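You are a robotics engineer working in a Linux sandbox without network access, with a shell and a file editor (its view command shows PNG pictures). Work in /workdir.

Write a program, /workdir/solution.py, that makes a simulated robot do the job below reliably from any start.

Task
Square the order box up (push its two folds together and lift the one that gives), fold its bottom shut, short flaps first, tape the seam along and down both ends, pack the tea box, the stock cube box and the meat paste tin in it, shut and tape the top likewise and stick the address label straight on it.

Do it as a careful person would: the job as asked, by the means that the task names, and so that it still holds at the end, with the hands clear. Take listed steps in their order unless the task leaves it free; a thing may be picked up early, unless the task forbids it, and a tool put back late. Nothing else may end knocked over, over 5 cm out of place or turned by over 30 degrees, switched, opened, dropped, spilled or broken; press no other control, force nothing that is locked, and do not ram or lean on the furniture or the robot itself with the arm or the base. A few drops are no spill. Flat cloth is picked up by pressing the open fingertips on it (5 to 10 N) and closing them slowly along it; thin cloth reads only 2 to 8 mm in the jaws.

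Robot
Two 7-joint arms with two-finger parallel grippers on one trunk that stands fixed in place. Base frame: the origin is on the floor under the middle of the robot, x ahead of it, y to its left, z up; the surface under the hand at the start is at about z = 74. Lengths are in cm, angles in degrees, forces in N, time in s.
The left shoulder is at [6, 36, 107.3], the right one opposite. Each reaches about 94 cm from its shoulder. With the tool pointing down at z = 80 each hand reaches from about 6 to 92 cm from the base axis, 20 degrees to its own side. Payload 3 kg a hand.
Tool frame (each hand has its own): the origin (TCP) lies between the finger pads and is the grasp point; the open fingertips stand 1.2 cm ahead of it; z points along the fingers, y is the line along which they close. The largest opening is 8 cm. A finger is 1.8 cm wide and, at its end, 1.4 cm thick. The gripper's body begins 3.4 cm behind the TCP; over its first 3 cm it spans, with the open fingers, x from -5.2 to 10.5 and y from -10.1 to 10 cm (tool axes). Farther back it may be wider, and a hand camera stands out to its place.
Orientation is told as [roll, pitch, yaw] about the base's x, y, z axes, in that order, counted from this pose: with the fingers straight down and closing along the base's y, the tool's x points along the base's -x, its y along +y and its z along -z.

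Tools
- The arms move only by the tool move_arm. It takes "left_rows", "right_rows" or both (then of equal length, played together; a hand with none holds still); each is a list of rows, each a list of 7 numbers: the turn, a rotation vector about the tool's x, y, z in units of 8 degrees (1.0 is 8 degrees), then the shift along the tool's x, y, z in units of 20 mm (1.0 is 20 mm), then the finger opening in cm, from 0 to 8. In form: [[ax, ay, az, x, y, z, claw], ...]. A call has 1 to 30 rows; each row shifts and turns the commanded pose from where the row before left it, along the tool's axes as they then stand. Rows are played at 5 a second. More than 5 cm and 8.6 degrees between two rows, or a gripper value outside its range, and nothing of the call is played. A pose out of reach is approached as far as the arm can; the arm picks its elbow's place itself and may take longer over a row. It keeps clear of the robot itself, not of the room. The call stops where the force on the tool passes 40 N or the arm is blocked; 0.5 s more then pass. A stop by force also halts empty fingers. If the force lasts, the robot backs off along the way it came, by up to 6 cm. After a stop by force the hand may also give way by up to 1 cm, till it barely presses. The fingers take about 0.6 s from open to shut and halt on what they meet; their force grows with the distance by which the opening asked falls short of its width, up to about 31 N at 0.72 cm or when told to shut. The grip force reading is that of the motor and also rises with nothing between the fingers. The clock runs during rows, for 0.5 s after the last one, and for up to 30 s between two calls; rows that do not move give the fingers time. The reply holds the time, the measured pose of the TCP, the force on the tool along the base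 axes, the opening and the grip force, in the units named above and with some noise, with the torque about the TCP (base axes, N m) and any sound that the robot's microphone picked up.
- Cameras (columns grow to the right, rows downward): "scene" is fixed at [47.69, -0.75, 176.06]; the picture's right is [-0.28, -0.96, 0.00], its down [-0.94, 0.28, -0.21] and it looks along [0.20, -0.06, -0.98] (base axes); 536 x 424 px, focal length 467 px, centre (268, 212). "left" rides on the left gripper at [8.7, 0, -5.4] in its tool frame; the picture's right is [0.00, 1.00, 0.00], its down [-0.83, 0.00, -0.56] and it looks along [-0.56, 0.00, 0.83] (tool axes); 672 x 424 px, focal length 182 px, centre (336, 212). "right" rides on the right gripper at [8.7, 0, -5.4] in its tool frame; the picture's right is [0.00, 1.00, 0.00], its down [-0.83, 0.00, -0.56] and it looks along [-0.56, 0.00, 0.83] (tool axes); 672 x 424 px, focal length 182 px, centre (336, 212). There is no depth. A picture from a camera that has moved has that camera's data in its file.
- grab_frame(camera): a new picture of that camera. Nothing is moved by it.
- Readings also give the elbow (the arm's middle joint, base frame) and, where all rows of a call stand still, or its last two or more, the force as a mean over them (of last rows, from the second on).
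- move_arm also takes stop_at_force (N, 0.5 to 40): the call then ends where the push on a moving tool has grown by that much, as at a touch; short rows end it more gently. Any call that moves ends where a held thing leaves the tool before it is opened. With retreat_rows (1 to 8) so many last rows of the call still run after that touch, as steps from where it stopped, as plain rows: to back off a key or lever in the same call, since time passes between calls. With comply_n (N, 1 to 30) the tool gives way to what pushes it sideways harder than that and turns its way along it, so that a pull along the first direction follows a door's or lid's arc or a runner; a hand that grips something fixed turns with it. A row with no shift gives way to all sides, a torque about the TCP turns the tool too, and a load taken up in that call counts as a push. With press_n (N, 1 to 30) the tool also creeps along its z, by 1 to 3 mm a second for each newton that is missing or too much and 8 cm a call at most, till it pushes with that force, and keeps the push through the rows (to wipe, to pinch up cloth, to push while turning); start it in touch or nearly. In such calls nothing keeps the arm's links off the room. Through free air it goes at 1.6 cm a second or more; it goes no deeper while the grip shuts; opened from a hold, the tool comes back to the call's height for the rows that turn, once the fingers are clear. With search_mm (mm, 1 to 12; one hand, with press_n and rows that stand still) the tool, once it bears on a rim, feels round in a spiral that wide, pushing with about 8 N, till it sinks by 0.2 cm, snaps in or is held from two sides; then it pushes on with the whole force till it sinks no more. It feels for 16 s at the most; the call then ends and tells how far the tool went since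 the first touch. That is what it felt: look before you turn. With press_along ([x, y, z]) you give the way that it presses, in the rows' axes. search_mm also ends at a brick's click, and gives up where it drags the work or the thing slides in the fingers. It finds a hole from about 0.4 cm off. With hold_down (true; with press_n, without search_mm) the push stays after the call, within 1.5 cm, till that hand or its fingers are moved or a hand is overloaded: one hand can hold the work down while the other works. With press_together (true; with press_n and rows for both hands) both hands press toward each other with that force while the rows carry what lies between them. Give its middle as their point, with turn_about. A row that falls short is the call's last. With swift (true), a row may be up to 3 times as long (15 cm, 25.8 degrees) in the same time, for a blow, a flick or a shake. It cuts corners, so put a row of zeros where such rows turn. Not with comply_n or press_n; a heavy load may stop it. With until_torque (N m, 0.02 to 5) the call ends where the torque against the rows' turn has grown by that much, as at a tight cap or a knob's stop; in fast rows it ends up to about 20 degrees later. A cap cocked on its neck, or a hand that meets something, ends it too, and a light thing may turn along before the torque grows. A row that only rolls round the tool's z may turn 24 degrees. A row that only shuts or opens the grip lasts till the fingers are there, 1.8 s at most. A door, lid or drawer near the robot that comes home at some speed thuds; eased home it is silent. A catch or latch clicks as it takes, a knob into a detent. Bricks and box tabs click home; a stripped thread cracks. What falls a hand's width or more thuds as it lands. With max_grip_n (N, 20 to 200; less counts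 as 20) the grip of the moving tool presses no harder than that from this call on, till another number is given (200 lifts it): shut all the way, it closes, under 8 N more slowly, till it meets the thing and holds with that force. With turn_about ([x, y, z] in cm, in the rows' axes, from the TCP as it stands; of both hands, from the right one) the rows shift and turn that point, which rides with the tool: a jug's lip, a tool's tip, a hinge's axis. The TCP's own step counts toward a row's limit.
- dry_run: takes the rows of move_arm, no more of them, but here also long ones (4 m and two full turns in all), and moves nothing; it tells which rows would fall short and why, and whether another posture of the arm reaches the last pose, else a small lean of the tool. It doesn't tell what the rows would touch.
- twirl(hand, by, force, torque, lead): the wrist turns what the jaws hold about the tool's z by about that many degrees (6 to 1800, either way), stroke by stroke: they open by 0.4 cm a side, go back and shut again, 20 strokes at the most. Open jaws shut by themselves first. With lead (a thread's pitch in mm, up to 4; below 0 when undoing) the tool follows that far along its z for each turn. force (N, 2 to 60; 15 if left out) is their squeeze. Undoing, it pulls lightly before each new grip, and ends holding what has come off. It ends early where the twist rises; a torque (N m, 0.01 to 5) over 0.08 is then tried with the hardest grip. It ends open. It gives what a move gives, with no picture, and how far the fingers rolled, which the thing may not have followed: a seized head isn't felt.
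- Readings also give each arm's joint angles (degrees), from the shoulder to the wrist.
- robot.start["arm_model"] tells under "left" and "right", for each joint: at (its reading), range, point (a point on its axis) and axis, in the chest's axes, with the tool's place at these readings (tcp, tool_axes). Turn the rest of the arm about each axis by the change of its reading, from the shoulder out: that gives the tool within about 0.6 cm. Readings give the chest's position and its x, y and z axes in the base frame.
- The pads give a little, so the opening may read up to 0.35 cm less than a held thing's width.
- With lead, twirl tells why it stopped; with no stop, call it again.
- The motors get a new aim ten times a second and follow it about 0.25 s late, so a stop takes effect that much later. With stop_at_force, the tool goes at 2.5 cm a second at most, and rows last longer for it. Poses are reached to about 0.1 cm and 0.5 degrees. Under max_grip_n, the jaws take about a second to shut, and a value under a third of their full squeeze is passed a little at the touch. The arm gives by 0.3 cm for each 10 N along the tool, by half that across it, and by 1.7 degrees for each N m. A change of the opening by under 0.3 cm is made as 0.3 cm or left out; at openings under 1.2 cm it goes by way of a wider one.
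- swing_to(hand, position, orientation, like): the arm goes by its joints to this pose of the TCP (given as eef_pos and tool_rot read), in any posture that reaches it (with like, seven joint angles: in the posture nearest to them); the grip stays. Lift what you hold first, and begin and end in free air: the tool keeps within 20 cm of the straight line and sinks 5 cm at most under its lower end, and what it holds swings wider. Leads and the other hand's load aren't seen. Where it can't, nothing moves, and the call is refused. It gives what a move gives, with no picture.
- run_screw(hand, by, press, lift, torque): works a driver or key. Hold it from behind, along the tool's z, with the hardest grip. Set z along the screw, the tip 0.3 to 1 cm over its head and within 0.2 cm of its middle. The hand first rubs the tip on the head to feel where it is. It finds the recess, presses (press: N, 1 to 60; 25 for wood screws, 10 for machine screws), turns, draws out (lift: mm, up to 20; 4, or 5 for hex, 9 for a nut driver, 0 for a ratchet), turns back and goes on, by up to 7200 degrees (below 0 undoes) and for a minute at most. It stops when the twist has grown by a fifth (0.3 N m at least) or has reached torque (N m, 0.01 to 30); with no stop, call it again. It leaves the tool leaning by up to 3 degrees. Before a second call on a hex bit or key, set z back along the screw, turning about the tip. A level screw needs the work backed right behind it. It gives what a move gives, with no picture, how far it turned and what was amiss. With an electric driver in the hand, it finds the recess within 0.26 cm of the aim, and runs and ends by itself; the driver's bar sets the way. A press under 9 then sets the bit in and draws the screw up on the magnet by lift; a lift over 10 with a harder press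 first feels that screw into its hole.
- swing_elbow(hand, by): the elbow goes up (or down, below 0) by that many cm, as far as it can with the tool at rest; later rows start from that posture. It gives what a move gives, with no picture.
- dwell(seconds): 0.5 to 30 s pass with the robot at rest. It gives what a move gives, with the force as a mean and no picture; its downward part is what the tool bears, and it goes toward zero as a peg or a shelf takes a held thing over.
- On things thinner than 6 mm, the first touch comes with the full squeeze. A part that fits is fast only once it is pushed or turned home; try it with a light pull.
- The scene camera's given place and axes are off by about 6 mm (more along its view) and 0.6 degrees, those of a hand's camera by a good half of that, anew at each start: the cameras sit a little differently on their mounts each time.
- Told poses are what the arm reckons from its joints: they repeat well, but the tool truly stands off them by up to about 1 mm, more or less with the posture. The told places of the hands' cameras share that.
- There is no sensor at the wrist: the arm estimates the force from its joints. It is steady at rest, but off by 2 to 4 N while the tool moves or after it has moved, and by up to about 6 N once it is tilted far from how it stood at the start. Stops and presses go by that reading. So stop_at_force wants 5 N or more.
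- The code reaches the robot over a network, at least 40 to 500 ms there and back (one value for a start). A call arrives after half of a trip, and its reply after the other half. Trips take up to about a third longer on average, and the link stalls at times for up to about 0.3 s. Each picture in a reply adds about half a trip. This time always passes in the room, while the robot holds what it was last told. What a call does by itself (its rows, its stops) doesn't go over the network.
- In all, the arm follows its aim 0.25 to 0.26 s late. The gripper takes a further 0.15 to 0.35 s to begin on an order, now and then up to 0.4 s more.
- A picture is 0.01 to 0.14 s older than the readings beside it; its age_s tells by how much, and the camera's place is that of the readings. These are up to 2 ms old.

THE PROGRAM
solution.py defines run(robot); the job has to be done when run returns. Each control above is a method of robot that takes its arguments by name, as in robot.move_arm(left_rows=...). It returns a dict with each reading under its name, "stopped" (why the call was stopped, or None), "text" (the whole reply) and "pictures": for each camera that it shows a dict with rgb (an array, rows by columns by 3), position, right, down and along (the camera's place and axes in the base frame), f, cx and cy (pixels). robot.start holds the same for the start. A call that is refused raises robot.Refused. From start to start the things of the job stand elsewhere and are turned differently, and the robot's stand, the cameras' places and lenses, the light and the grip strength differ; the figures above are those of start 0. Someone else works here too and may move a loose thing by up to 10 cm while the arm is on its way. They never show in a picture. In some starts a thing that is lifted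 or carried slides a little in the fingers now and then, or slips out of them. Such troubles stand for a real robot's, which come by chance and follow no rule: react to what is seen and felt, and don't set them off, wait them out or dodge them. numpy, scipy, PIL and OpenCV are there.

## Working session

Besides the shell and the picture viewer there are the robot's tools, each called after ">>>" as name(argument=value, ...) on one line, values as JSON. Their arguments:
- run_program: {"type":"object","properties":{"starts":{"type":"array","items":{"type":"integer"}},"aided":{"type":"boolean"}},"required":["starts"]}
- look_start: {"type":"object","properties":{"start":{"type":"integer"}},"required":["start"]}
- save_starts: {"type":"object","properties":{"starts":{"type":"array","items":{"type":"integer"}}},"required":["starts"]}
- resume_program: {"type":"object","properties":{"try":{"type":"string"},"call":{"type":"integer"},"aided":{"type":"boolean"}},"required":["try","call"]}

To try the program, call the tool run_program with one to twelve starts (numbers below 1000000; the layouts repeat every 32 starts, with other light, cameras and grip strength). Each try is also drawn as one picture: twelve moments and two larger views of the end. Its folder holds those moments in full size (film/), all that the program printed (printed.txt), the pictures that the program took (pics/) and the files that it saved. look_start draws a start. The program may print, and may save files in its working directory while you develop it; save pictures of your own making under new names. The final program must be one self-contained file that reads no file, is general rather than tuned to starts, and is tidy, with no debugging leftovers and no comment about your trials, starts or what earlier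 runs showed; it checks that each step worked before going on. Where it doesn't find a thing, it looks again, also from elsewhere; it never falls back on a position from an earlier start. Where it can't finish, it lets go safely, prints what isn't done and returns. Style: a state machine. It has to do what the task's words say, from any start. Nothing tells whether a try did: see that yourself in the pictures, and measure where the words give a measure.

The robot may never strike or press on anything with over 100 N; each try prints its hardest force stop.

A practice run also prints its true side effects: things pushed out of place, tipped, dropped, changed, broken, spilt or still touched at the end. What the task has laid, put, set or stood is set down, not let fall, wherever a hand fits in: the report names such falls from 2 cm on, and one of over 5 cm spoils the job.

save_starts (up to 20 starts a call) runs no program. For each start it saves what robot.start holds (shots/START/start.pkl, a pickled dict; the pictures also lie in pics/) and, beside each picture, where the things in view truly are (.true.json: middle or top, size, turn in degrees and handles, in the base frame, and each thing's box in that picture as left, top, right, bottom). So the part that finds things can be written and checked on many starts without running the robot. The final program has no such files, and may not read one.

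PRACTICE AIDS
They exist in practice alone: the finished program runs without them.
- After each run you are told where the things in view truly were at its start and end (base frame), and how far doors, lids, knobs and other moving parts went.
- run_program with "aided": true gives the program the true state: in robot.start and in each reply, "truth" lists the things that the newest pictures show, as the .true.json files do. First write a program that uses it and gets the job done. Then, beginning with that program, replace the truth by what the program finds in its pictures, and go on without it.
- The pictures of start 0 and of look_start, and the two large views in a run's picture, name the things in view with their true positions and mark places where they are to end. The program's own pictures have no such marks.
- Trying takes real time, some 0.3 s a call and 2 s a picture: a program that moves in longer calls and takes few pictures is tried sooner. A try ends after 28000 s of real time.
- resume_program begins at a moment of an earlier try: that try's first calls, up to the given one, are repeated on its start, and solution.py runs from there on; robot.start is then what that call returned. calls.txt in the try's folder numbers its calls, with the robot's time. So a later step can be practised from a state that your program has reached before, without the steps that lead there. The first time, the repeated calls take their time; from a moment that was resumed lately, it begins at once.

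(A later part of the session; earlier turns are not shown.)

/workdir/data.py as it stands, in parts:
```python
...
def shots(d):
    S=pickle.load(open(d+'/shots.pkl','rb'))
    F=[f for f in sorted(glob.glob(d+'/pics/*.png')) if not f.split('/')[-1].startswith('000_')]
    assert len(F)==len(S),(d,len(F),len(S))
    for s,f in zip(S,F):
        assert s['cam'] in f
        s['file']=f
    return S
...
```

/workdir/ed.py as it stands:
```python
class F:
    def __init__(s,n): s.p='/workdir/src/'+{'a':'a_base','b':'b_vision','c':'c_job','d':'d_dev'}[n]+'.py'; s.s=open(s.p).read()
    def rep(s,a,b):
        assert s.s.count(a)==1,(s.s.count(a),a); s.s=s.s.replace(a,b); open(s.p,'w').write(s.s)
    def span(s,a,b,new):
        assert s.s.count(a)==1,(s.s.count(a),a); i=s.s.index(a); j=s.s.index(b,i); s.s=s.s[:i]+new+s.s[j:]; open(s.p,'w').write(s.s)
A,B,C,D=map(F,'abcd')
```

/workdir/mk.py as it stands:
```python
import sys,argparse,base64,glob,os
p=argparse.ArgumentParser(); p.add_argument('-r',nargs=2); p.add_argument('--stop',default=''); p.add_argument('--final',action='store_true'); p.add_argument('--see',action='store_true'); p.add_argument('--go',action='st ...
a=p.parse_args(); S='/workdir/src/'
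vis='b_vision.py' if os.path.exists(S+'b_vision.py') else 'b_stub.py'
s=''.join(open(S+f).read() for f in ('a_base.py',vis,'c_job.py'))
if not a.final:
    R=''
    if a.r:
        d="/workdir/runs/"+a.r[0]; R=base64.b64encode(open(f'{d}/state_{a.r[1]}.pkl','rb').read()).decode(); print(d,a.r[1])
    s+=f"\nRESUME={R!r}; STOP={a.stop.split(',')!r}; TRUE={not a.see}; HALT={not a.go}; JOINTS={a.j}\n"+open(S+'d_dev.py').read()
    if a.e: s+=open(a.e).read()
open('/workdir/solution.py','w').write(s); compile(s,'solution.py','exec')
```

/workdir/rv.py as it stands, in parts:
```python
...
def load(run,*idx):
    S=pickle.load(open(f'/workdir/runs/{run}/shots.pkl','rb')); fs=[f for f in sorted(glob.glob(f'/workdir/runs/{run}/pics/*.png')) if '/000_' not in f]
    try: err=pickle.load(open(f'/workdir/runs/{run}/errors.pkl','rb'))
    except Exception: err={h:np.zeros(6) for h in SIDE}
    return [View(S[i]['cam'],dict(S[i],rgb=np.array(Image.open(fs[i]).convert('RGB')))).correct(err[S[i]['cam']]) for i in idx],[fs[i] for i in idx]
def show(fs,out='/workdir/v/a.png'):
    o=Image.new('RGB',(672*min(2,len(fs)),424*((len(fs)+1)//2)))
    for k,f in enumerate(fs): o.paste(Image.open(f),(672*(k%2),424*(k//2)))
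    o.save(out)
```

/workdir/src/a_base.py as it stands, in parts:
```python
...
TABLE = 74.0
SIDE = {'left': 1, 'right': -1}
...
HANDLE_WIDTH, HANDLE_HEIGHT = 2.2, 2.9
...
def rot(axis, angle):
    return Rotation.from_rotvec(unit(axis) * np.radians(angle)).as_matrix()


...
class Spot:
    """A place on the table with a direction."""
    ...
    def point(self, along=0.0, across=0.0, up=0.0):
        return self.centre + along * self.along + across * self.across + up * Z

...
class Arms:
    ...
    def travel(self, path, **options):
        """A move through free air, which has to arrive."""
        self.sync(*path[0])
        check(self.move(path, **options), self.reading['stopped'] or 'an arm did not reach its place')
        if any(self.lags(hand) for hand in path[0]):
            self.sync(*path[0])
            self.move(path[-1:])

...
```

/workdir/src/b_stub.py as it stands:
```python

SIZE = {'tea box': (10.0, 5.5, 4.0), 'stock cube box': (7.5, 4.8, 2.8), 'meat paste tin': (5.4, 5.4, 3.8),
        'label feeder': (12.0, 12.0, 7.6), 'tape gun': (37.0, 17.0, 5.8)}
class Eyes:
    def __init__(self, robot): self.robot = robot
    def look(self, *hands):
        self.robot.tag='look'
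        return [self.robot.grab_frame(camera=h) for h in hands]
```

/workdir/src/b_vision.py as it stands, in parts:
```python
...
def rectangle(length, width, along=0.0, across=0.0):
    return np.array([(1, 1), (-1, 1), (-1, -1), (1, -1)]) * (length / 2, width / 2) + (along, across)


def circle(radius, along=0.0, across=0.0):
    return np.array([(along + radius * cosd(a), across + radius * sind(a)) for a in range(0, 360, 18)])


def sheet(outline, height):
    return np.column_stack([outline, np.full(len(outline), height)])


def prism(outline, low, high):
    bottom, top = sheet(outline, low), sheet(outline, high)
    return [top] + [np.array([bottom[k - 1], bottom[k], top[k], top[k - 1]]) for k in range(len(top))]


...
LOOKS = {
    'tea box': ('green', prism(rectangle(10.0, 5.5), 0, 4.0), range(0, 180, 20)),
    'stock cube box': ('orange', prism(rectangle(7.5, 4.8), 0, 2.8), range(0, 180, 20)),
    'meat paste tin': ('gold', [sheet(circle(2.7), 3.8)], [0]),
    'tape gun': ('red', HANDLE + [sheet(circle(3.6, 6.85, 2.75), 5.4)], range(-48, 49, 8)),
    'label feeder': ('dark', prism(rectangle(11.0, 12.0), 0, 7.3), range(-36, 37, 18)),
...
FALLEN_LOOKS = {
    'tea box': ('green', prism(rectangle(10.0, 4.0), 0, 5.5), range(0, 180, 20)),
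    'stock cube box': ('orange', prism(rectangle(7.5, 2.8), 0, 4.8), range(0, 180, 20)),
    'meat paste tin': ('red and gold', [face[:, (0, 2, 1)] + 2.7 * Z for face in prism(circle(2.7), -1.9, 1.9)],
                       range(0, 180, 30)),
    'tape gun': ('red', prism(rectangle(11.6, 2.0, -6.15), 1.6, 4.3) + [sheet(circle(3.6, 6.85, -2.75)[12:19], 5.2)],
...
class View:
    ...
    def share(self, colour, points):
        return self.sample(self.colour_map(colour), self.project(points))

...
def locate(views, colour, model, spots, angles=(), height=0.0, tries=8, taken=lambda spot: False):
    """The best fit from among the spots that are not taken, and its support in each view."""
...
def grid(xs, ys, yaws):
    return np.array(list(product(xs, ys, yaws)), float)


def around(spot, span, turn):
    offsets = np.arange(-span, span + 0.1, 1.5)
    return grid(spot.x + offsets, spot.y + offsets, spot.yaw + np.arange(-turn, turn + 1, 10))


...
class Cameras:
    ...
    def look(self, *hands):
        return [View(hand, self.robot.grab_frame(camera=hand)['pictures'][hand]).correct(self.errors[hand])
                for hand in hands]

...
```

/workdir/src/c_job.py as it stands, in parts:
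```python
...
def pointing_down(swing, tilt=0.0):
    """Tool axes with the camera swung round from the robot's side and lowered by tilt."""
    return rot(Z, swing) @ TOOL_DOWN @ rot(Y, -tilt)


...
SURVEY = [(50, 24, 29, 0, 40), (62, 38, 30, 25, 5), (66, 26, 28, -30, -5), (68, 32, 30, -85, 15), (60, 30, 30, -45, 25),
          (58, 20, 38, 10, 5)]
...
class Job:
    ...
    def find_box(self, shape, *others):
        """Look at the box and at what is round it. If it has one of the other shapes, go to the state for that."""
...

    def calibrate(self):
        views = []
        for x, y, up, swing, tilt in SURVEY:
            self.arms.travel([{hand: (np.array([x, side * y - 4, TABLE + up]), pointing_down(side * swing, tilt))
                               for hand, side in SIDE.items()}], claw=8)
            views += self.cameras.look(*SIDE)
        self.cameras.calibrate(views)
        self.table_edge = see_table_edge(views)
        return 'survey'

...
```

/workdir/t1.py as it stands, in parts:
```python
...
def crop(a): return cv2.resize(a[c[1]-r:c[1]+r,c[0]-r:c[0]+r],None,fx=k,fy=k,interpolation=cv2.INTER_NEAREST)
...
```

View /workdir/v/a.png

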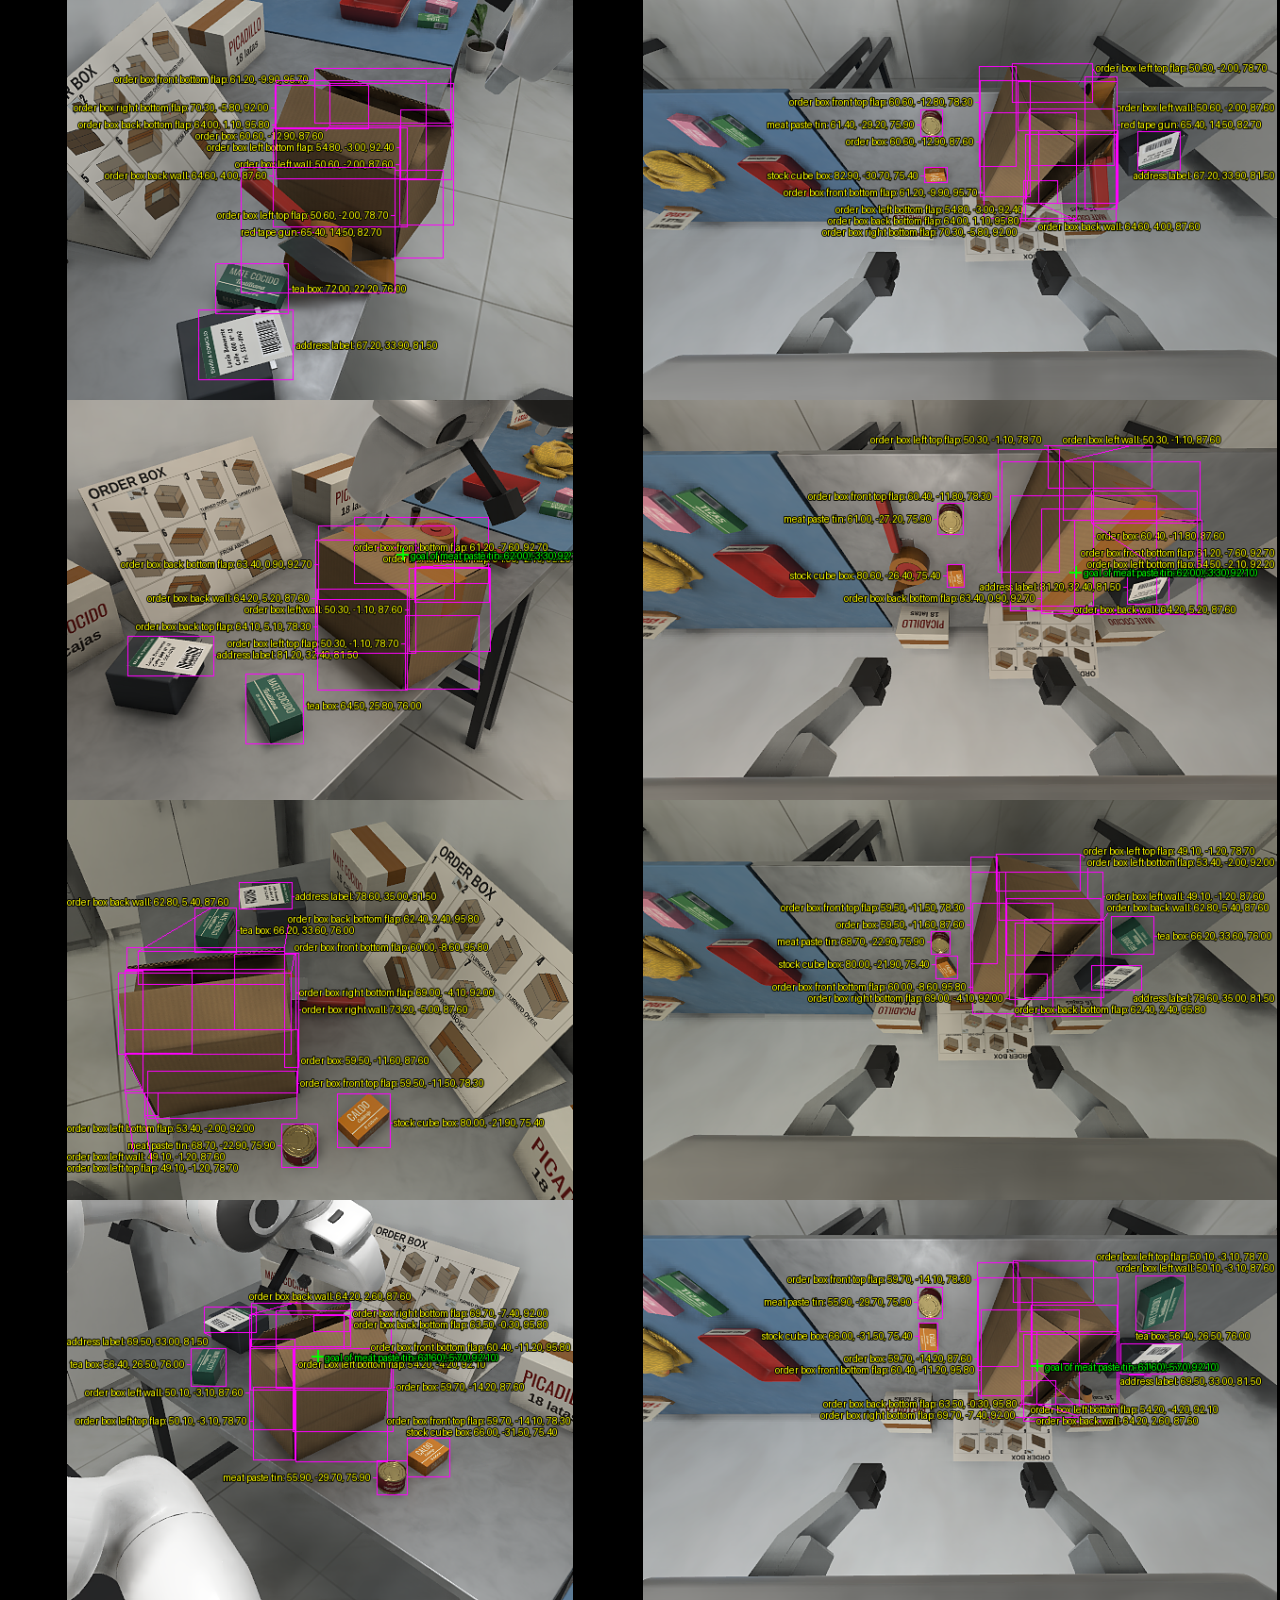

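```bash
cd /workdir; cat rv.py; ls runs/121_start14/pics | sed -n '95,125p' | tr '\n' ' '; python - <<'E'
import pickle
for s in (1,14,26):
    sh=pickle.load(open(f'/workdir/runs/121_start{s}/shots.pkl','rb'))
    t=sh[-1]['known']['red tape gun']; print(s,t)
sh=pickle.load(open(f'/workdir/runs/106_start159/shots.pkl','rb')); print(sh[-1]['known']['red tape gun'])
E
```

```text
import pickle,glob
from PIL import Image
for f in ('a_base','b_vision','c_job'): exec(open(f'/workdir/src/{f}.py').read())
def load(run,*idx):
    S=pickle.load(open(f'/workdir/runs/{run}/shots.pkl','rb')); fs=[f for f in sorted(glob.glob(f'/workdir/runs/{run}/pics/*.png')) if '/000_' not in f]
    try: err=pickle.load(open(f'/workdir/runs/{run}/errors.pkl','rb'))
    except Exception: err={h:np.zeros(6) for h in SIDE}
    return [View(S[i]['cam'],dict(S[i],rgb=np.array(Image.open(fs[i]).convert('RGB')))).correct(err[S[i]['cam']]) for i in idx],[fs[i] for i in idx]
def show(fs,out='/workdir/v/a.png'):
    o=Image.new('RGB',(672*min(2,len(fs)),424*((len(fs)+1)//2)))
    for k,f in enumerate(fs): o.paste(Image.open(f),(672*(k%2),424*(k//2)))
    o.save(out)
156_left.json 156_left.png 157_right.json 157_right.png 159_left.json 159_left.png 160_right.json 160_right.png 163_left.json 163_left.png 164_right.json 164_right.png 166_left.json 166_left.png 167_right.json 167_right.png 170_left.json 170_left.png 171_right.json 171_right.png 176_left.json 176_left.png 177_right.json 177_right.png 179_left.json 179_left.png 180_right.json 180_right.png 183_left.json 183_left.png 184_right.json 1 {'name': 'red tape gun', 'centre': [65.4, 14.5, 82.7], 'size': [30.7, 12.5, 5.8], 'yaw': -166.0, 'tilt': 90, 'foot_top_z': [67.1, 98.3], 'handles': [[70.2, 15.7, 90.8]]}
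14 {'name': 'red tape gun', 'centre': [75.8, 7.8, 76.7], 'size': [30.7, 12.5, 5.8], 'yaw': 161.0, 'tilt': 176, 'foot_top_z': [72.7, 80.8], 'handles': [[84.0, 3.2, 76.1]]}
26 {'name': 'red tape gun', 'centre': [83.7, 7.4, 78.9], 'size': [30.7, 12.5, 5.8], 'yaw': 123.0, 'tilt': 90, 'foot_top_z': [67.6, 90.3], 'handles': [[88.8, -0.4, 77.2]]}
{'name': 'red tape gun', 'centre': [72.7, 1.3, 81.7], 'size': [30.7, 12.5, 5.8], 'yaw': 84.0, 'tilt': 90, 'foot_top_z': [69.4, 94.0], 'handles': [[71.9, -6.3, 87.3]]}
```

```bash
cd /workdir; python - <<'E'
from rv import *
ims=[]
for run,idx in (('121_start1',(44,46,48)),('121_start14',(42,44,46)),('121_start26',(44,46,48))):
    v,fs=load(run,*idx)
    for f in fs: ims.append(Image.open(f).crop((100,0,572,270)).rotate(180))
o=Image.new('RGB',(472*3,270*3))
for k,im in enumerate(ims): o.paste(im,(472*(k%3),270*(k//3)))
o.save('v/a.png')
E
```

```text
(no output)
```

View /workdir/v/a.png

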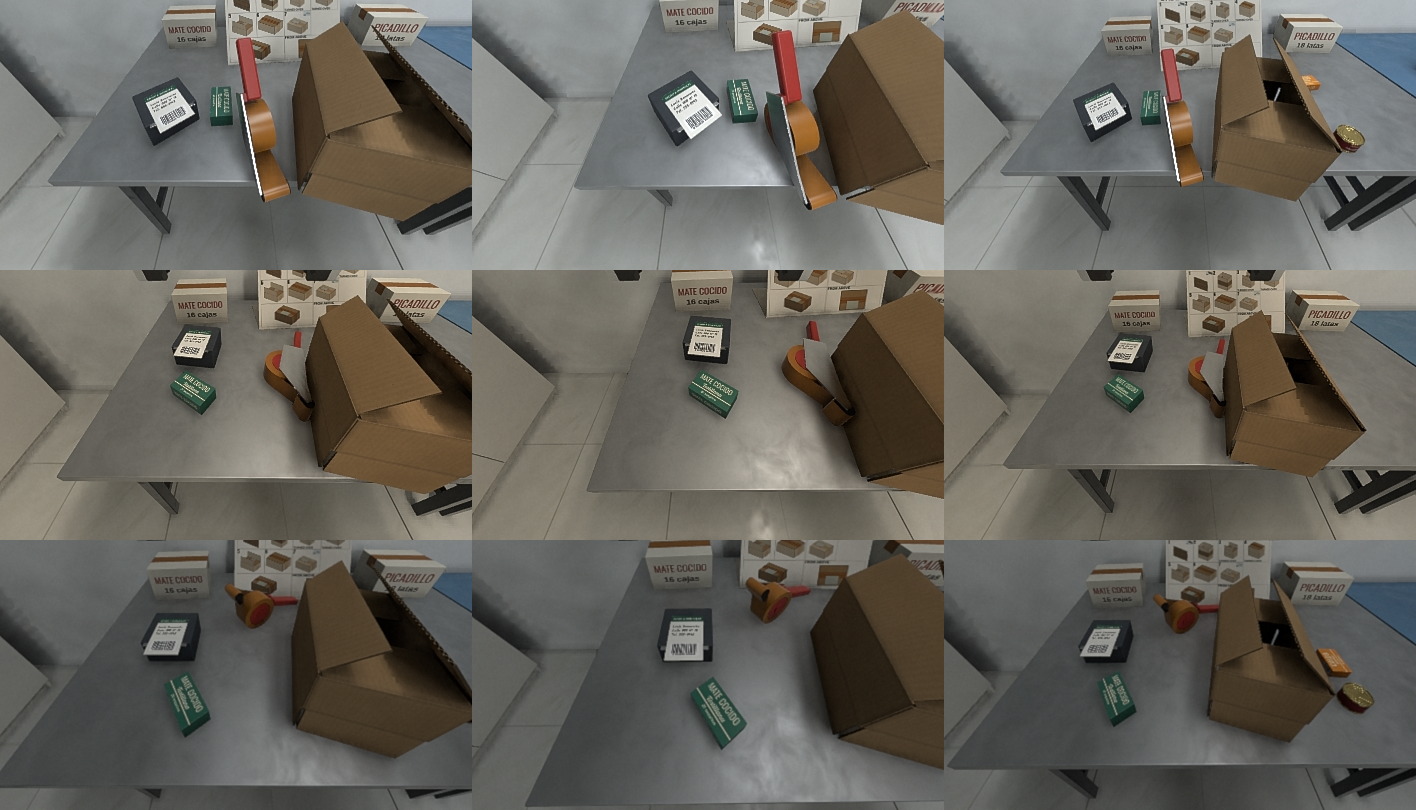

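```bash
cd /workdir; sed -n '/    def slide(self/,/    def square/p' src/c_job.py; sed -n 103,183p src/b_vision.py
cat > t.py <<'E'
from rv import *
import time
def on_edge(pitch):
    turn=rot(Y,pitch)@rot(X,-90)
    return [(face-(6.85,2.75,HANDLE_HEIGHT))@turn.T+5.2*Z for face in prism(rectangle(11.6,2.0,-6.15),1.6,4.3)]
for run,i0 in (('121_start1',44),('121_start26',44),('121_start14',42)):
  for i in (i0,i0+2,i0+4):
    v,fs=load(run,i,i+1); out=[]
    for pitch in (49,-21):
        t=time.time(); faces=on_edge(pitch)
        spots=grid(np.arange(42,103,1.5),np.arange(-76,53,1.5),range(-180,180,10))
        s,sup=locate(v,'red',lambda:faces,spots,tries=20)
        rim=np.array([s.point(a,c,5.2+u) for a,u in circle(5.2) for c in (-1.5,0,1.5) if u>2])
        out.append(f"{pitch}: {s.x:.1f},{s.y:.1f},{s.yaw:.0f} {sup.round(2)} roll {[round(float(w.share('orange',rim).mean()),2) for w in v]} {time.time()-t:.0f}s")
    print(run,i,' | '.join(out))
E
python t.py
```

```text
    def slide(self, hand, touch, shift, force=7):
        """Put the fingertips down on a thing and draw it along the table."""
        arms = self.arms
        arms.travel([{hand: shifted(touch, 5 * Z)}], step=3)
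        unloaded = arms.force(hand)
        arms.go(hand, shifted(touch, -0.4 * Z), step=0.3, stop_at_force=6)
        arms.sync(hand)
        arms.shift({hand: shift}, step=0.6, **arms.pressing(hand, -Z, force, unloaded))
        self.rise(self.deck + 13, hand)

    def square(self):

    def __init__(self, hand, picture):
        self.hand = hand
        self.told = np.array(picture['position']), np.column_stack([picture[key] for key in ('right', 'down', 'along')])
        self.position, self.axes = self.told
        self.focal, self.centre = picture['f'], np.array([picture['cx'], picture['cy']]) - 0.5
        rgb = np.asarray(picture['rgb'], np.uint8)
        self.grey = cv2.cvtColor(rgb[:self.ROWS], cv2.COLOR_RGB2GRAY)
        # Colours are taken relative to the grey things in view, starting from the gripper's body.
        logs = np.log(cv2.GaussianBlur(rgb.astype(np.float32), (0, 0), 0.8) + 6)
        chroma, light = -np.diff(logs, axis=2), logs.mean(axis=2)
        neutral = np.linalg.norm(chroma - np.median(chroma[-30:], axis=(0, 1)), axis=2) < 0.1
        chroma = (chroma - np.median(chroma[neutral], axis=0))[:self.ROWS]
        self.light = (light - np.median(light[neutral]))[:self.ROWS]
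        self.hue = np.degrees(np.arctan2(chroma[..., 1], chroma[..., 0]))
        self.strength = np.linalg.norm(chroma, axis=2)
        self.maps = {}

    def correct(self, error):
        """Allow for the camera's seat on its mount: a shift and a turn in its own axes."""
        position, camera_axes = self.told
        self.position = position + camera_axes @ error[:3]
        self.axes = camera_axes @ Rotation.from_rotvec(error[3:], degrees=True).as_matrix()
        return self

    def project(self, points):
        local = (points - self.position) @ self.axes
        return self.centre + self.focal * local[..., :2] / np.maximum(local[..., 2:], 0.5)

    def colour_map(self, colour):
        """From 0 to 1, how much each pixel has that colour. Print is filled in."""
        if colour not in self.maps:
            if ' and ' in colour:
                share = np.maximum(*map(self.colour_map, colour.split(' and ')))
            elif colour in self.HUES:
                hue, tolerance, faint, full = self.HUES[colour]
                share = ramp(np.abs(wrap(self.hue - hue)), tolerance + 8, tolerance) * ramp(self.strength, faint, full)
            else:
                share = ramp(self.strength, 0.28, 0.16) * ramp(self.light, *self.GREYS[colour])
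            size = 3 if colour in ('card', 'red', 'dark') else 7
            self.maps[colour] = cv2.morphologyEx(share.astype(np.float32), cv2.MORPH_CLOSE, np.ones((size, size)))
        return self.maps[colour]

    @staticmethod
    def sample(image, pixels, outside=0.0):
        return map_coordinates(image, [pixels[..., 1], pixels[..., 0]], order=1, cval=outside, output=float)

    def share(self, colour, points):
        return self.sample(self.colour_map(colour), self.project(points))

    def outline(self, faces, points, tangents):
        """Which points on the edges lie on the outline of the faces, and its outward normals there."""
        silhouette = np.zeros(np.add(self.grey.shape, 400), np.uint8)
        for face in faces:
            corners = np.clip(self.project(face) + 200, -9000, 9000)
            cv2.fillConvexPoly(silhouette, np.round(corners * 8).astype(np.int32), 1, shift=3)
        pixels = self.project(points)
        normals = (self.project(points + 0.05 * tangents) - pixels) @ [[0, 1], [-1, 0]]
        normals /= np.linalg.norm(normals, axis=1, keepdims=True) + 1e-9
        behind, ahead = (self.sample(silhouette, pixels + 200 + side * 2 * normals) for side in (-1, 1))
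        chosen = np.flatnonzero(np.abs(behind - ahead) > 0.9)
        return chosen, pixels[chosen], (normals * np.sign(behind - ahead)[:, None])[chosen]

    def edges(self, colour, pixels, normals, reach):
        """How far along each normal the colour ends; nan where it does not."""
        steps = np.arange(-reach - 2.5, reach + 2.51, 0.25)
        profiles = self.sample(self.colour_map(colour), pixels[:, None] + steps[:, None] * normals[:, None], np.nan)
        weights = np.sin(np.linspace(0, 2 * np.pi, 21))
        drops = np.nan_to_num(sliding_window_view(profiles, 21, axis=1) @ weights / weights[:10].sum())
        offsets = steps[10:-10]
        best = np.argmax(drops - 0.15 * np.abs(offsets) / reach, axis=1)
        return np.where(drops.max(axis=1, initial=0) > 0.3, offsets[best], np.nan)

    def features(self):
        """Rays in the camera's axes to the picture's key points, and their descriptors."""
        sift = cv2.SIFT_create(contrastThreshold=0.02, enable_precise_upscale=True)
        points, descriptors = sift.detectAndCompute(self.grey, None)
        rays = sheet((np.array([point.pt for point in points]) - self.centre) / self.focal, 1)
        return (rays / np.linalg.norm(rays, axis=1, keepdims=True),
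                np.sqrt(descriptors / descriptors.sum(axis=1, keepdims=True)))

121_start1 44 49: 63.7,14.0,-165 [0.85 0.55] roll [0.67, 0.36] 2s | -21: 92.8,16.6,7 [0.71 0.  ] roll [0.0, 0.6] 2s
121_start1 46 49: 64.0,14.0,-164 [0.89 0.44] roll [0.66, 0.27] 1s | -21: 102.7,8.0,0 [0.65 0.  ] roll [0.0, 0.14] 1s
121_start1 48 49: 63.6,14.1,-166 [0.74 0.8 ] roll [0.79, 0.49] 2s | -21: 69.0,-66.4,113 [0.69 0.37] roll [0.0, 0.0] 1s
121_start26 44 49: 72.5,11.5,4 [0.71 0.  ] roll [0.33, 0.38] 1s | -21: 70.3,14.0,156 [1. 0.] roll [0.33, 0.54] 2s
121_start26 46 49: 80.8,-12.1,31 [0.   0.52] roll [0.44, 0.0] 1s | -21: 81.9,11.1,122 [0.8  0.47] roll [0.98, 0.34] 1s
121_start26 48 49: 72.6,11.0,13 [0.77 0.  ] roll [0.32, 0.46] 2s | -21: 69.9,13.4,160 [0.97 0.  ] roll [0.28, 0.43] 2s
121_start14 42 49: 55.7,-60.6,-175 [0.   0.34] roll [0.0, 0.0] 2s | -21: 74.2,7.5,158 [0.94 0.  ] roll [0.0, 0.32] 2s
121_start14 44 49: 76.7,8.3,-45 [0.53 0.  ] roll [0.05, 0.32] 1s | -21: 74.9,9.2,152 [0.67 0.02] roll [0.0, 0.33] 2s
121_start14 46 49: 64.0,-55.0,46 [0.53 0.2 ] roll [0.0, 0.0] 2s | -21: 73.9,6.8,162 [0.95 0.  ] roll [0.0, 0.48] 2s
```

```bash
cd /workdir; python - <<'E'
from ed import *
C.rep('''    def calibrate(self):
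        views = []
        for x, y, up, swing, tilt in SURVEY:
            self.arms.travel([{hand: (np.array([x, side * y - 4, TABLE + up]), pointing_down(side * swing, tilt))
                               for hand, side in SIDE.items()}], claw=8)
            views += self.cameras.look(*SIDE)
        self.cameras.calibrate(views)''','''    def look_all_round(self):
        views = []
        for x, y, up, swing, tilt in SURVEY:
            self.arms.travel([{hand: (np.array([x, side * y - 4, TABLE + up]), pointing_down(side * swing, tilt))
                               for hand, side in SIDE.items()}], claw=8)
            views += self.cameras.look(*SIDE)
        return views

    def calibrate(self):
        views = self.look_all_round()
        self.cameras.calibrate(views)''')
E
cat > e.py <<'E'
def experiment(job,spy):
    job.find_box('long flaps ajar')
    pickle.dump(job.cameras.errors,open('errors.pkl','wb'))
    job.look_all_round()
E
sed -n '/^class Cameras/,$p' src/b_vision.py | head -14; python mk.py -r 121_start1 132 --go --see -j -e e.py
```

```text
class Cameras:
    """The two hand cameras."""

    def __init__(self, robot):
        self.robot = robot
        self.errors = {hand: np.zeros(6) for hand in SIDE}

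    def look(self, *hands):
        return [View(hand, self.robot.grab_frame(camera=hand)['pictures'][hand]).correct(self.errors[hand])
                for hand in hands]

    def calibrate(self, views):
        """Find how the cameras sit on their mounts, from points that several views share."""
        matches = []
/workdir/runs/121_start1 132
```

>>> resume_program(try="121_start1", call=132, aided=true)

```text
start 1: the program ran to its end; ended at 258 s after 21 calls; force stops 0; side effects: none; picture: runs/122_start1/film.png
truly, at the start (base frame, cm): order box middle [73.4, 3.7, 74.2], turned -93.0 degrees; tea box middle [72.0, 21.3, 76.0], turned -172.0 degrees; order box inside top [68.9, 3.9, 82.8], turned -93.0 degrees; stock cube box middle [82.9, -30.7, 75.4], turned -84.0 degrees; meat paste tin middle [61.4, -29.2, 75.9], turned -83.0 degrees; address label middle [67.2, 33.9, 81.5], turned -52.0 degrees; order box back bottom flap middle [63.0, -12.7, 75.2], turned to 0.0 degrees (shut 90.0, open 0.0); label feeder middle [69.2, 35.5, 77.7], turned -52.0 degrees; order box back wall middle [72.4, -13.3, 75.2], turned to 178.0 degrees (shut 90.0, open 0.0); order box left bottom flap middle [64.6, 7.7, 74.9], turned to 0.0 degrees (shut 90.0, open 0.0); order box left wall middle [73.6, 7.2, 74.9], turned to 2.0 degrees (shut 90.0, open 0.0); order box front bottom flap middle [64.0, 4.2, 74.2], turned to 0.0 degrees (shut 90.0, open 0.0); order box back top flap middle [81.8, -13.8, 75.2], turned to 0.0 degrees (shut 90.0, open 0.0); order box left top flap middle [82.6, 6.7, 74.9], turned to 0.0 degrees (shut 90.0, open 0.0); order box front top flap middle [82.8, 3.1, 74.2], turned to 0.0 degrees (shut 90.0, open 0.0); red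 tape gun middle [84.7, -45.1, 76.9], turned 4.0 degrees
truly, at the end (base frame, cm): order box middle [60.6, -12.9, 87.6], turned -11.0 degrees; tea box middle [72.0, 22.2, 76.0], turned -176.0 degrees; stock cube box middle [82.9, -30.7, 75.4], turned -84.0 degrees; meat paste tin middle [61.4, -29.2, 75.9], turned -83.0 degrees; address label middle [67.2, 33.9, 81.5], turned -52.0 degrees; order box front bottom flap middle [61.2, -9.9, 95.7], turned to 45.4 degrees (shut 90.0, open 0.0); order box back bottom flap middle [64.0, 1.1, 95.8], turned to 44.2 degrees (shut 90.0, open 0.0); order box left bottom flap middle [54.8, -3.0, 92.4], turned to 89.2 degrees (shut 90.0, open 0.0); order box back wall middle [64.6, 4.0, 87.6], turned to 92.3 degrees (shut 90.0, open 0.0); order box right bottom flap middle [70.3, -5.8, 92.0], turned to 94.3 degrees (shut 90.0, open 0.0); order box left wall middle [50.6, -2.0, 87.6], turned to 87.7 degrees (shut 90.0, open 0.0); red tape gun middle [65.4, 14.5, 82.7], turned -166.0 degrees; order box front top flap middle [60.6, -12.8, 78.3], turned to 1.0 degrees (shut 90.0, open 0.0); order box back top flap middle [64.6, 4.0, 78.3], turned to 0.1 degrees (shut 90.0, open 0.0); order box left top flap middle [50.6, -2.0, 78.7], turned to 0.0 degrees (shut 90.0, open 0.0); label feeder middle [69.2, 35.5, 77.7], turned -52.0 degrees
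truly, parts that move: order box back bottom flap turns from 90 (shut) to 0 (open) degrees: 0 at the start, -1.5 to 89 on the way, 44.2 at the end; order box back wall turns from 90 (shut) to 0 (open) degrees: 178 at the start, 48.2 to 178 on the way, 92.3 at the end; order box left bottom flap turns from 90 (shut) to 0 (open) degrees: 0 at the start, 0 to 153.5 on the way, 89.2 at the end; order box left wall turns from 90 (shut) to 0 (open) degrees: 2 at the start, 2 to 131.8 on the way, 87.7 at the end; order box front bottom flap turns from 90 (shut) to 0 (open) degrees: 0 at the start, -1.5 to 90.4 on the way, 45.4 at the end; order box back top flap turns from 90 (shut) to 0 (open) degrees: 0 at the start, -0.6 to 0.9 on the way, 0.1 at the end; order box left top flap turns from 90 (shut) to 0 (open) degrees: 0 at the start, 0 to 0 on the way, 0 at the end; order box front top flap turns from 90 (shut) to 0 (open) degrees: 0 at the start, -0.5 to 1 on the way, 1 at the end
```

```bash
cd /workdir; python mk.py -r 121_start14 124 --go --see -j -e e.py
```

```text
/workdir/runs/121_start14 124
```

>>> resume_program(try="121_start14", call=124, aided=true)

```text
start 14: the program ran to its end; ended at 241 s after 21 calls; force stops 0; side effects: none; picture: runs/123_start14/film.png
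truly, at the start (base frame, cm): tea box middle [66.2, 33.4, 76.0], turned -123.0 degrees; order box inside top [61.7, 13.2, 82.8], turned -92.0 degrees; stock cube box middle [80.0, -21.9, 75.4], turned 24.0 degrees; meat paste tin middle [68.7, -22.9, 75.9], turned -109.0 degrees; address label middle [78.6, 35.0, 81.5], turned -98.0 degrees; order box left bottom flap middle [57.3, 16.8, 74.9], turned to 0.0 degrees (shut 90.0, open 0.0); order box left wall middle [66.3, 16.6, 74.9], turned to 2.0 degrees (shut 90.0, open 0.0); order box front bottom flap middle [56.8, 13.3, 74.2], turned to 0.0 degrees (shut 90.0, open 0.0); order box left top flap middle [75.3, 16.3, 74.9], turned to 0.0 degrees (shut 90.0, open 0.0); label feeder middle [81.1, 34.7, 77.7], turned -98.0 degrees; order box right bottom flap middle [56.6, -7.2, 74.5], turned to -0.0 degrees (shut 90.0, open 0.0); order box back bottom flap middle [56.3, -3.7, 75.2], turned to 0.0 degrees (shut 90.0, open 0.0); order box front top flap middle [75.6, 12.8, 74.2], turned to 0.0 degrees (shut 90.0, open 0.0); order box right wall middle [65.6, -7.5, 74.5], turned to 2.0 degrees (shut 90.0, open 0.0); order box back wall middle [65.7, -3.9, 75.2], turned to 178.0 degrees (shut 90.0, open 0.0); order box right top flap middle [74.6, -7.7, 74.5], turned to -0.0 degrees (shut 90.0, open 0.0)
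truly, at the end (base frame, cm): order box middle [59.5, -11.6, 87.6], turned -9.0 degrees; tea box middle [66.2, 33.6, 76.0], turned -123.0 degrees; stock cube box middle [80.0, -21.9, 75.4], turned 24.0 degrees; meat paste tin middle [68.7, -22.9, 75.9], turned -109.0 degrees; address label middle [78.6, 35.0, 81.5], turned -98.0 degrees; order box back bottom flap middle [62.4, 2.4, 95.8], turned to 45.0 degrees (shut 90.0, open 0.0); order box front bottom flap middle [60.0, -8.6, 95.8], turned to 45.0 degrees (shut 90.0, open 0.0); order box back wall middle [62.8, 5.4, 87.6], turned to 92.3 degrees (shut 90.0, open 0.0); order box left bottom flap middle [53.4, -2.0, 92.0], turned to 94.9 degrees (shut 90.0, open 0.0); order box right bottom flap middle [69.0, -4.1, 92.0], turned to 94.7 degrees (shut 90.0, open 0.0); order box left wall middle [49.1, -1.2, 87.6], turned to 87.7 degrees (shut 90.0, open 0.0); order box right wall middle [73.2, -5.0, 87.6], turned to 87.7 degrees (shut 90.0, open 0.0); order box back top flap middle [62.8, 5.4, 78.3], turned to 0.3 degrees (shut 90.0, open 0.0); order box front top flap middle [59.5, -11.5, 78.3], turned to 1.6 degrees (shut 90.0, open 0.0); order box left top flap middle [49.1, -1.2, 78.7], turned to 0.0 degrees (shut 90.0, open 0.0); red tape gun middle [75.8, 7.8, 76.7], turned 161.0 degrees
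truly, parts that move: order box left bottom flap turns from 90 (shut) to 0 (open) degrees: 0 at the start, 0 to 161.6 on the way, 94.9 at the end; order box left wall turns from 90 (shut) to 0 (open) degrees: 2 at the start, 2 to 132.4 on the way, 87.7 at the end; order box front bottom flap turns from 90 (shut) to 0 (open) degrees: 0 at the start, -0.2 to 90.4 on the way, 45 at the end; order box left top flap turns from 90 (shut) to 0 (open) degrees: 0 at the start, 0 to 0 on the way, 0 at the end; order box right bottom flap turns from 90 (shut) to 0 (open) degrees: -0 at the start, -0 to 156.6 on the way, 94.7 at the end; order box back bottom flap turns from 90 (shut) to 0 (open) degrees: 0 at the start, -0.1 to 90.4 on the way, 45 at the end; order box front top flap turns from 90 (shut) to 0 (open) degrees: 0 at the start, 0 to 1.7 on the way, 1.6 at the end; order box right wall turns from 90 (shut) to 0 (open) degrees: 2 at the start, 2 to 132.4 on the way, 87.7 at the end
```

```bash
cd /workdir; python mk.py -r 121_start26 132 --go --see -j -e e.py
```

```text
/workdir/runs/121_start26 132
```

>>> resume_program(try="121_start26", call=132, aided=true)

```text
start 26: the program ran to its end; ended at 242 s after 21 calls; force stops 0; side effects: none; picture: runs/124_start26/film.png
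truly, at the start (base frame, cm): tea box middle [56.4, 26.5, 76.0], turned -145.0 degrees; order box inside top [59.0, 4.5, 82.8], turned -90.0 degrees; stock cube box middle [66.0, -31.5, 75.4], turned -4.0 degrees; meat paste tin middle [56.0, -29.0, 75.9], turned -40.0 degrees; address label middle [69.5, 33.0, 81.5], turned -90.0 degrees; order box back bottom flap middle [54.1, -12.5, 75.2], turned to 0.0 degrees (shut 90.0, open 0.0); order box right bottom flap middle [54.5, -16.0, 74.5], turned to -0.0 degrees (shut 90.0, open 0.0); order box left bottom flap middle [54.5, 8.0, 74.9], turned to 0.0 degrees (shut 90.0, open 0.0); order box back wall middle [63.5, -12.5, 75.2], turned to 178.0 degrees (shut 90.0, open 0.0); order box right wall middle [63.5, -16.0, 74.5], turned to 2.0 degrees (shut 90.0, open 0.0); order box front bottom flap middle [54.1, 4.5, 74.2], turned to 0.0 degrees (shut 90.0, open 0.0); order box left wall middle [63.5, 8.0, 74.9], turned to 2.0 degrees (shut 90.0, open 0.0); label feeder middle [72.1, 33.0, 77.7], turned -90.0 degrees; order box back top flap middle [72.9, -12.5, 75.2], turned to 0.0 degrees (shut 90.0, open 0.0); order box left top flap middle [72.5, 8.0, 74.9], turned to 0.0 degrees (shut 90.0, open 0.0); order box front top flap middle [72.9, 4.5, 74.2], turned to 0.0 degrees (shut 90.0, open 0.0)
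truly, at the end (base frame, cm): order box middle [59.7, -14.2, 87.6], turned -13.0 degrees; tea box middle [56.4, 26.5, 76.0], turned -145.0 degrees; stock cube box middle [66.0, -31.5, 75.4], turned -4.0 degrees; meat paste tin middle [55.9, -29.7, 75.9], turned -39.0 degrees; address label middle [69.5, 33.0, 81.5], turned -90.0 degrees; order box front bottom flap middle [60.4, -11.2, 95.8], turned to 44.8 degrees (shut 90.0, open 0.0); order box back bottom flap middle [63.5, -0.3, 95.8], turned to 44.2 degrees (shut 90.0, open 0.0); order box back wall middle [64.2, 2.6, 87.6], turned to 92.3 degrees (shut 90.0, open 0.0); order box left bottom flap middle [54.2, -4.2, 92.1], turned to 93.4 degrees (shut 90.0, open 0.0); order box right bottom flap middle [69.7, -7.4, 92.0], turned to 94.0 degrees (shut 90.0, open 0.0); order box left wall middle [50.1, -3.1, 87.6], turned to 87.7 degrees (shut 90.0, open 0.0); order box front top flap middle [59.7, -14.1, 78.3], turned to 1.0 degrees (shut 90.0, open 0.0); order box back top flap middle [64.2, 2.6, 78.3], turned to 0.5 degrees (shut 90.0, open 0.0); order box left top flap middle [50.1, -3.1, 78.7], turned to 0.0 degrees (shut 90.0, open 0.0); label feeder middle [72.1, 33.0, 77.7], turned -90.0 degrees; red tape gun middle [83.7, 7.4, 78.9], turned 123.0 degrees
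truly, parts that move: order box back bottom flap turns from 90 (shut) to 0 (open) degrees: 0 at the start, 0 to 89.6 on the way, 44.2 at the end; order box right bottom flap turns from 90 (shut) to 0 (open) degrees: -0 at the start, -0 to 162.9 on the way, 94 at the end; order box left bottom flap turns from 90 (shut) to 0 (open) degrees: 0 at the start, 0 to 159.2 on the way, 93.4 at the end; order box back wall turns from 90 (shut) to 0 (open) degrees: 178 at the start, 48 to 178 on the way, 92.3 at the end; order box right wall turns from 90 (shut) to 0 (open) degrees: 2 at the start, 2 to 132 on the way, 87.7 at the end; order box front bottom flap turns from 90 (shut) to 0 (open) degrees: 0 at the start, -0.2 to 90.4 on the way, 44.8 at the end; order box left wall turns from 90 (shut) to 0 (open) degrees: 2 at the start, 2 to 132 on the way, 87.7 at the end; order box back top flap turns from 90 (shut) to 0 (open) degrees: 0 at the start, 0 to 0.9 on the way, 0.5 at the end
```

```bash
cd /workdir; cat > t.py <<'E'
from rv import *
import time
def on_edge(pitch):
    turn=rot(Y,pitch)@rot(X,-90)
    return [(face-(6.85,2.75,HANDLE_HEIGHT))@turn.T+5.2*Z for face in prism(rectangle(11.6,2.0,-6.15),1.6,4.3)]
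M={'up':LOOKS['tape gun'][1],'fallen':FALLEN_LOOKS['tape gun'][1],'A':on_edge(49),'B':on_edge(-21)}
np.set_printoptions(linewidth=200)
for run in ('122_start1','123_start14','124_start26'):
    v,fs=load(run,*range(2,14)); print(run)
    for k,faces in M.items():
        t=time.time()
        spots=grid(np.arange(42,103,1.5),np.arange(-76,53,1.5),range(-180,180,10))
        s,sup=locate(v,'red',lambda:faces,spots,tries=8)
        print(f"  {k}: {s.x:.1f},{s.y:.1f},{s.yaw:.0f} {sup.round(2)} mean {sup.mean():.2f} {time.time()-t:.0f}s")
E
python t.py
```

```text
122_start1
  up: 81.5,3.0,-21 [0.   0.   0.38 0.   0.07 0.   0.   0.   0.16 0.   0.   0.  ] mean 0.05 9s
  fallen: 90.4,-0.8,159 [0.   0.   0.48 0.   0.   0.   0.   0.   0.25 0.   0.   0.  ] mean 0.06 7s
  A: 64.0,14.0,-164 [0.81 0.   0.85 0.   0.72 0.   0.8  0.   0.89 0.   0.78 0.67] mean 0.46 5s
  B: 90.8,-73.7,30 [0.   0.36 0.   0.84 0.   0.   0.   0.   0.   0.   0.   0.54] mean 0.15 6s
123_start14
  up: 78.2,5.5,159 [0.36 0.   0.23 0.23 0.04 0.   0.3  0.58 0.3  0.31 0.51 0.  ] mean 0.24 9s
  fallen: 77.8,4.8,-196 [0.48 0.   0.27 0.19 0.27 0.   0.32 0.71 0.52 0.49 0.68 0.  ] mean 0.33 7s
  A: 71.5,-70.9,-81 [0.   0.02 0.   0.52 0.   0.   0.   0.   0.   0.   0.   0.1 ] mean 0.05 5s
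  B: 74.9,9.7,150 [0.54 0.   0.61 0.12 0.16 0.   0.73 0.2  0.86 0.22 0.41 0.  ] mean 0.32 5s
124_start26
  up: 88.3,2.5,102 [0.2  0.   0.23 0.31 0.   0.   0.12 0.44 0.12 0.36 0.31 0.  ] mean 0.18 8s
  fallen: 88.2,5.8,98 [0.22 0.   0.17 0.73 0.   0.   0.11 0.76 0.08 0.67 0.43 0.  ] mean 0.26 7s
  A: 63.9,-62.0,60 [0.   0.   0.   0.22 0.   0.   0.   0.   0.   0.   0.   0.34] mean 0.05 5s
  B: 81.6,10.8,124 [0.74 0.   0.67 0.64 0.   0.   0.58 0.77 0.53 0.68 0.91 0.  ] mean 0.46 5s
```

```bash
cd /workdir; cat > t.py <<'E'
from rv import *
np.set_printoptions(linewidth=200)
base=prism(rectangle(11.6, 2.0, -6.15), 1.6, 4.3)
def model(pitch,z,roll,start=-0.35):
    h=prism(rectangle(11.95+start,2.0,(start-11.95)/2),1.6,4.3)
    turn=rot(X,roll)@rot(Y,-pitch)
    return [(f-(-6.1,0,2.95))@turn.T+(-6.1,0,z) for f in h]+[sheet(circle(3.6, 6.85, -2.75)[12:19], 5.2)]
for run,idx,near in (('123_start14',range(2,14),Spot(78.2,5.2,161)),('119_start224',(16,17,20,21),Spot(68.4,-57.9,13))):
    v,fs=load(run,*idx); print(run)
    for k,faces in {'old':FALLEN_LOOKS['tape gun'][1],'4':model(4,2.1,0),'4 short':model(4,2.1,0,-2.4),'4 mid':model(4,2.1,0,-1.4),'7':model(7,2.1,0,-1.4),'0':model(0,2.1,0,-1.4)}.items():
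        s,sup=locate(v,'red',lambda:faces,around(near,4,10),tries=3)
        print(f"  {k}: {s.x:.1f},{s.y:.1f},{s.yaw:.0f} {sup.round(2)} mean {sup.mean():.2f}")
E
ls runs/119_start224/errors.pkl 2>/dev/null || cp runs/117_start224/errors.pkl runs/119_start224/; python t.py; python - <<'E'
from rv import *
v,fs=load('119_start224',20,21); v2,f2=load('123_start14',8,9)
show(fs+f2)
E
```

```text
123_start14
  old: 78.0,5.0,163 [0.39 0.   0.24 0.22 0.16 0.   0.39 0.75 0.5  0.51 0.68 0.  ] mean 0.32
  4: 78.5,4.9,162 [0.54 0.   0.61 0.11 0.26 0.   0.7  0.63 0.58 0.46 0.72 0.  ] mean 0.38
  4 short: 78.6,4.8,162 [0.64 0.   0.74 0.07 0.36 0.   0.79 0.56 0.67 0.45 0.82 0.  ] mean 0.42
  4 mid: 78.6,4.8,162 [0.59 0.   0.65 0.06 0.38 0.   0.71 0.56 0.62 0.41 0.76 0.  ] mean 0.39
  7: 78.9,4.8,162 [0.6  0.   0.7  0.04 0.32 0.   0.73 0.38 0.66 0.29 0.82 0.  ] mean 0.38
  0: 78.3,4.9,162 [0.57 0.   0.58 0.34 0.29 0.   0.68 0.52 0.59 0.5  0.7  0.  ] mean 0.40
119_start224
  old: 68.5,-57.7,12 [0.73 0.93 0.95 0.81] mean 0.85
  4: 68.6,-57.7,13 [0.16 0.35 0.92 0.77] mean 0.55
  4 short: 68.5,-57.7,13 [0.18 0.34 0.9  0.74] mean 0.54
  4 mid: 68.5,-57.7,13 [0.16 0.37 0.9  0.69] mean 0.53
  7: 68.4,-57.7,13 [0.13 0.4  0.9  0.74] mean 0.54
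  0: 68.6,-57.7,13 [0.15 0.36 0.89 0.74] mean 0.53
```

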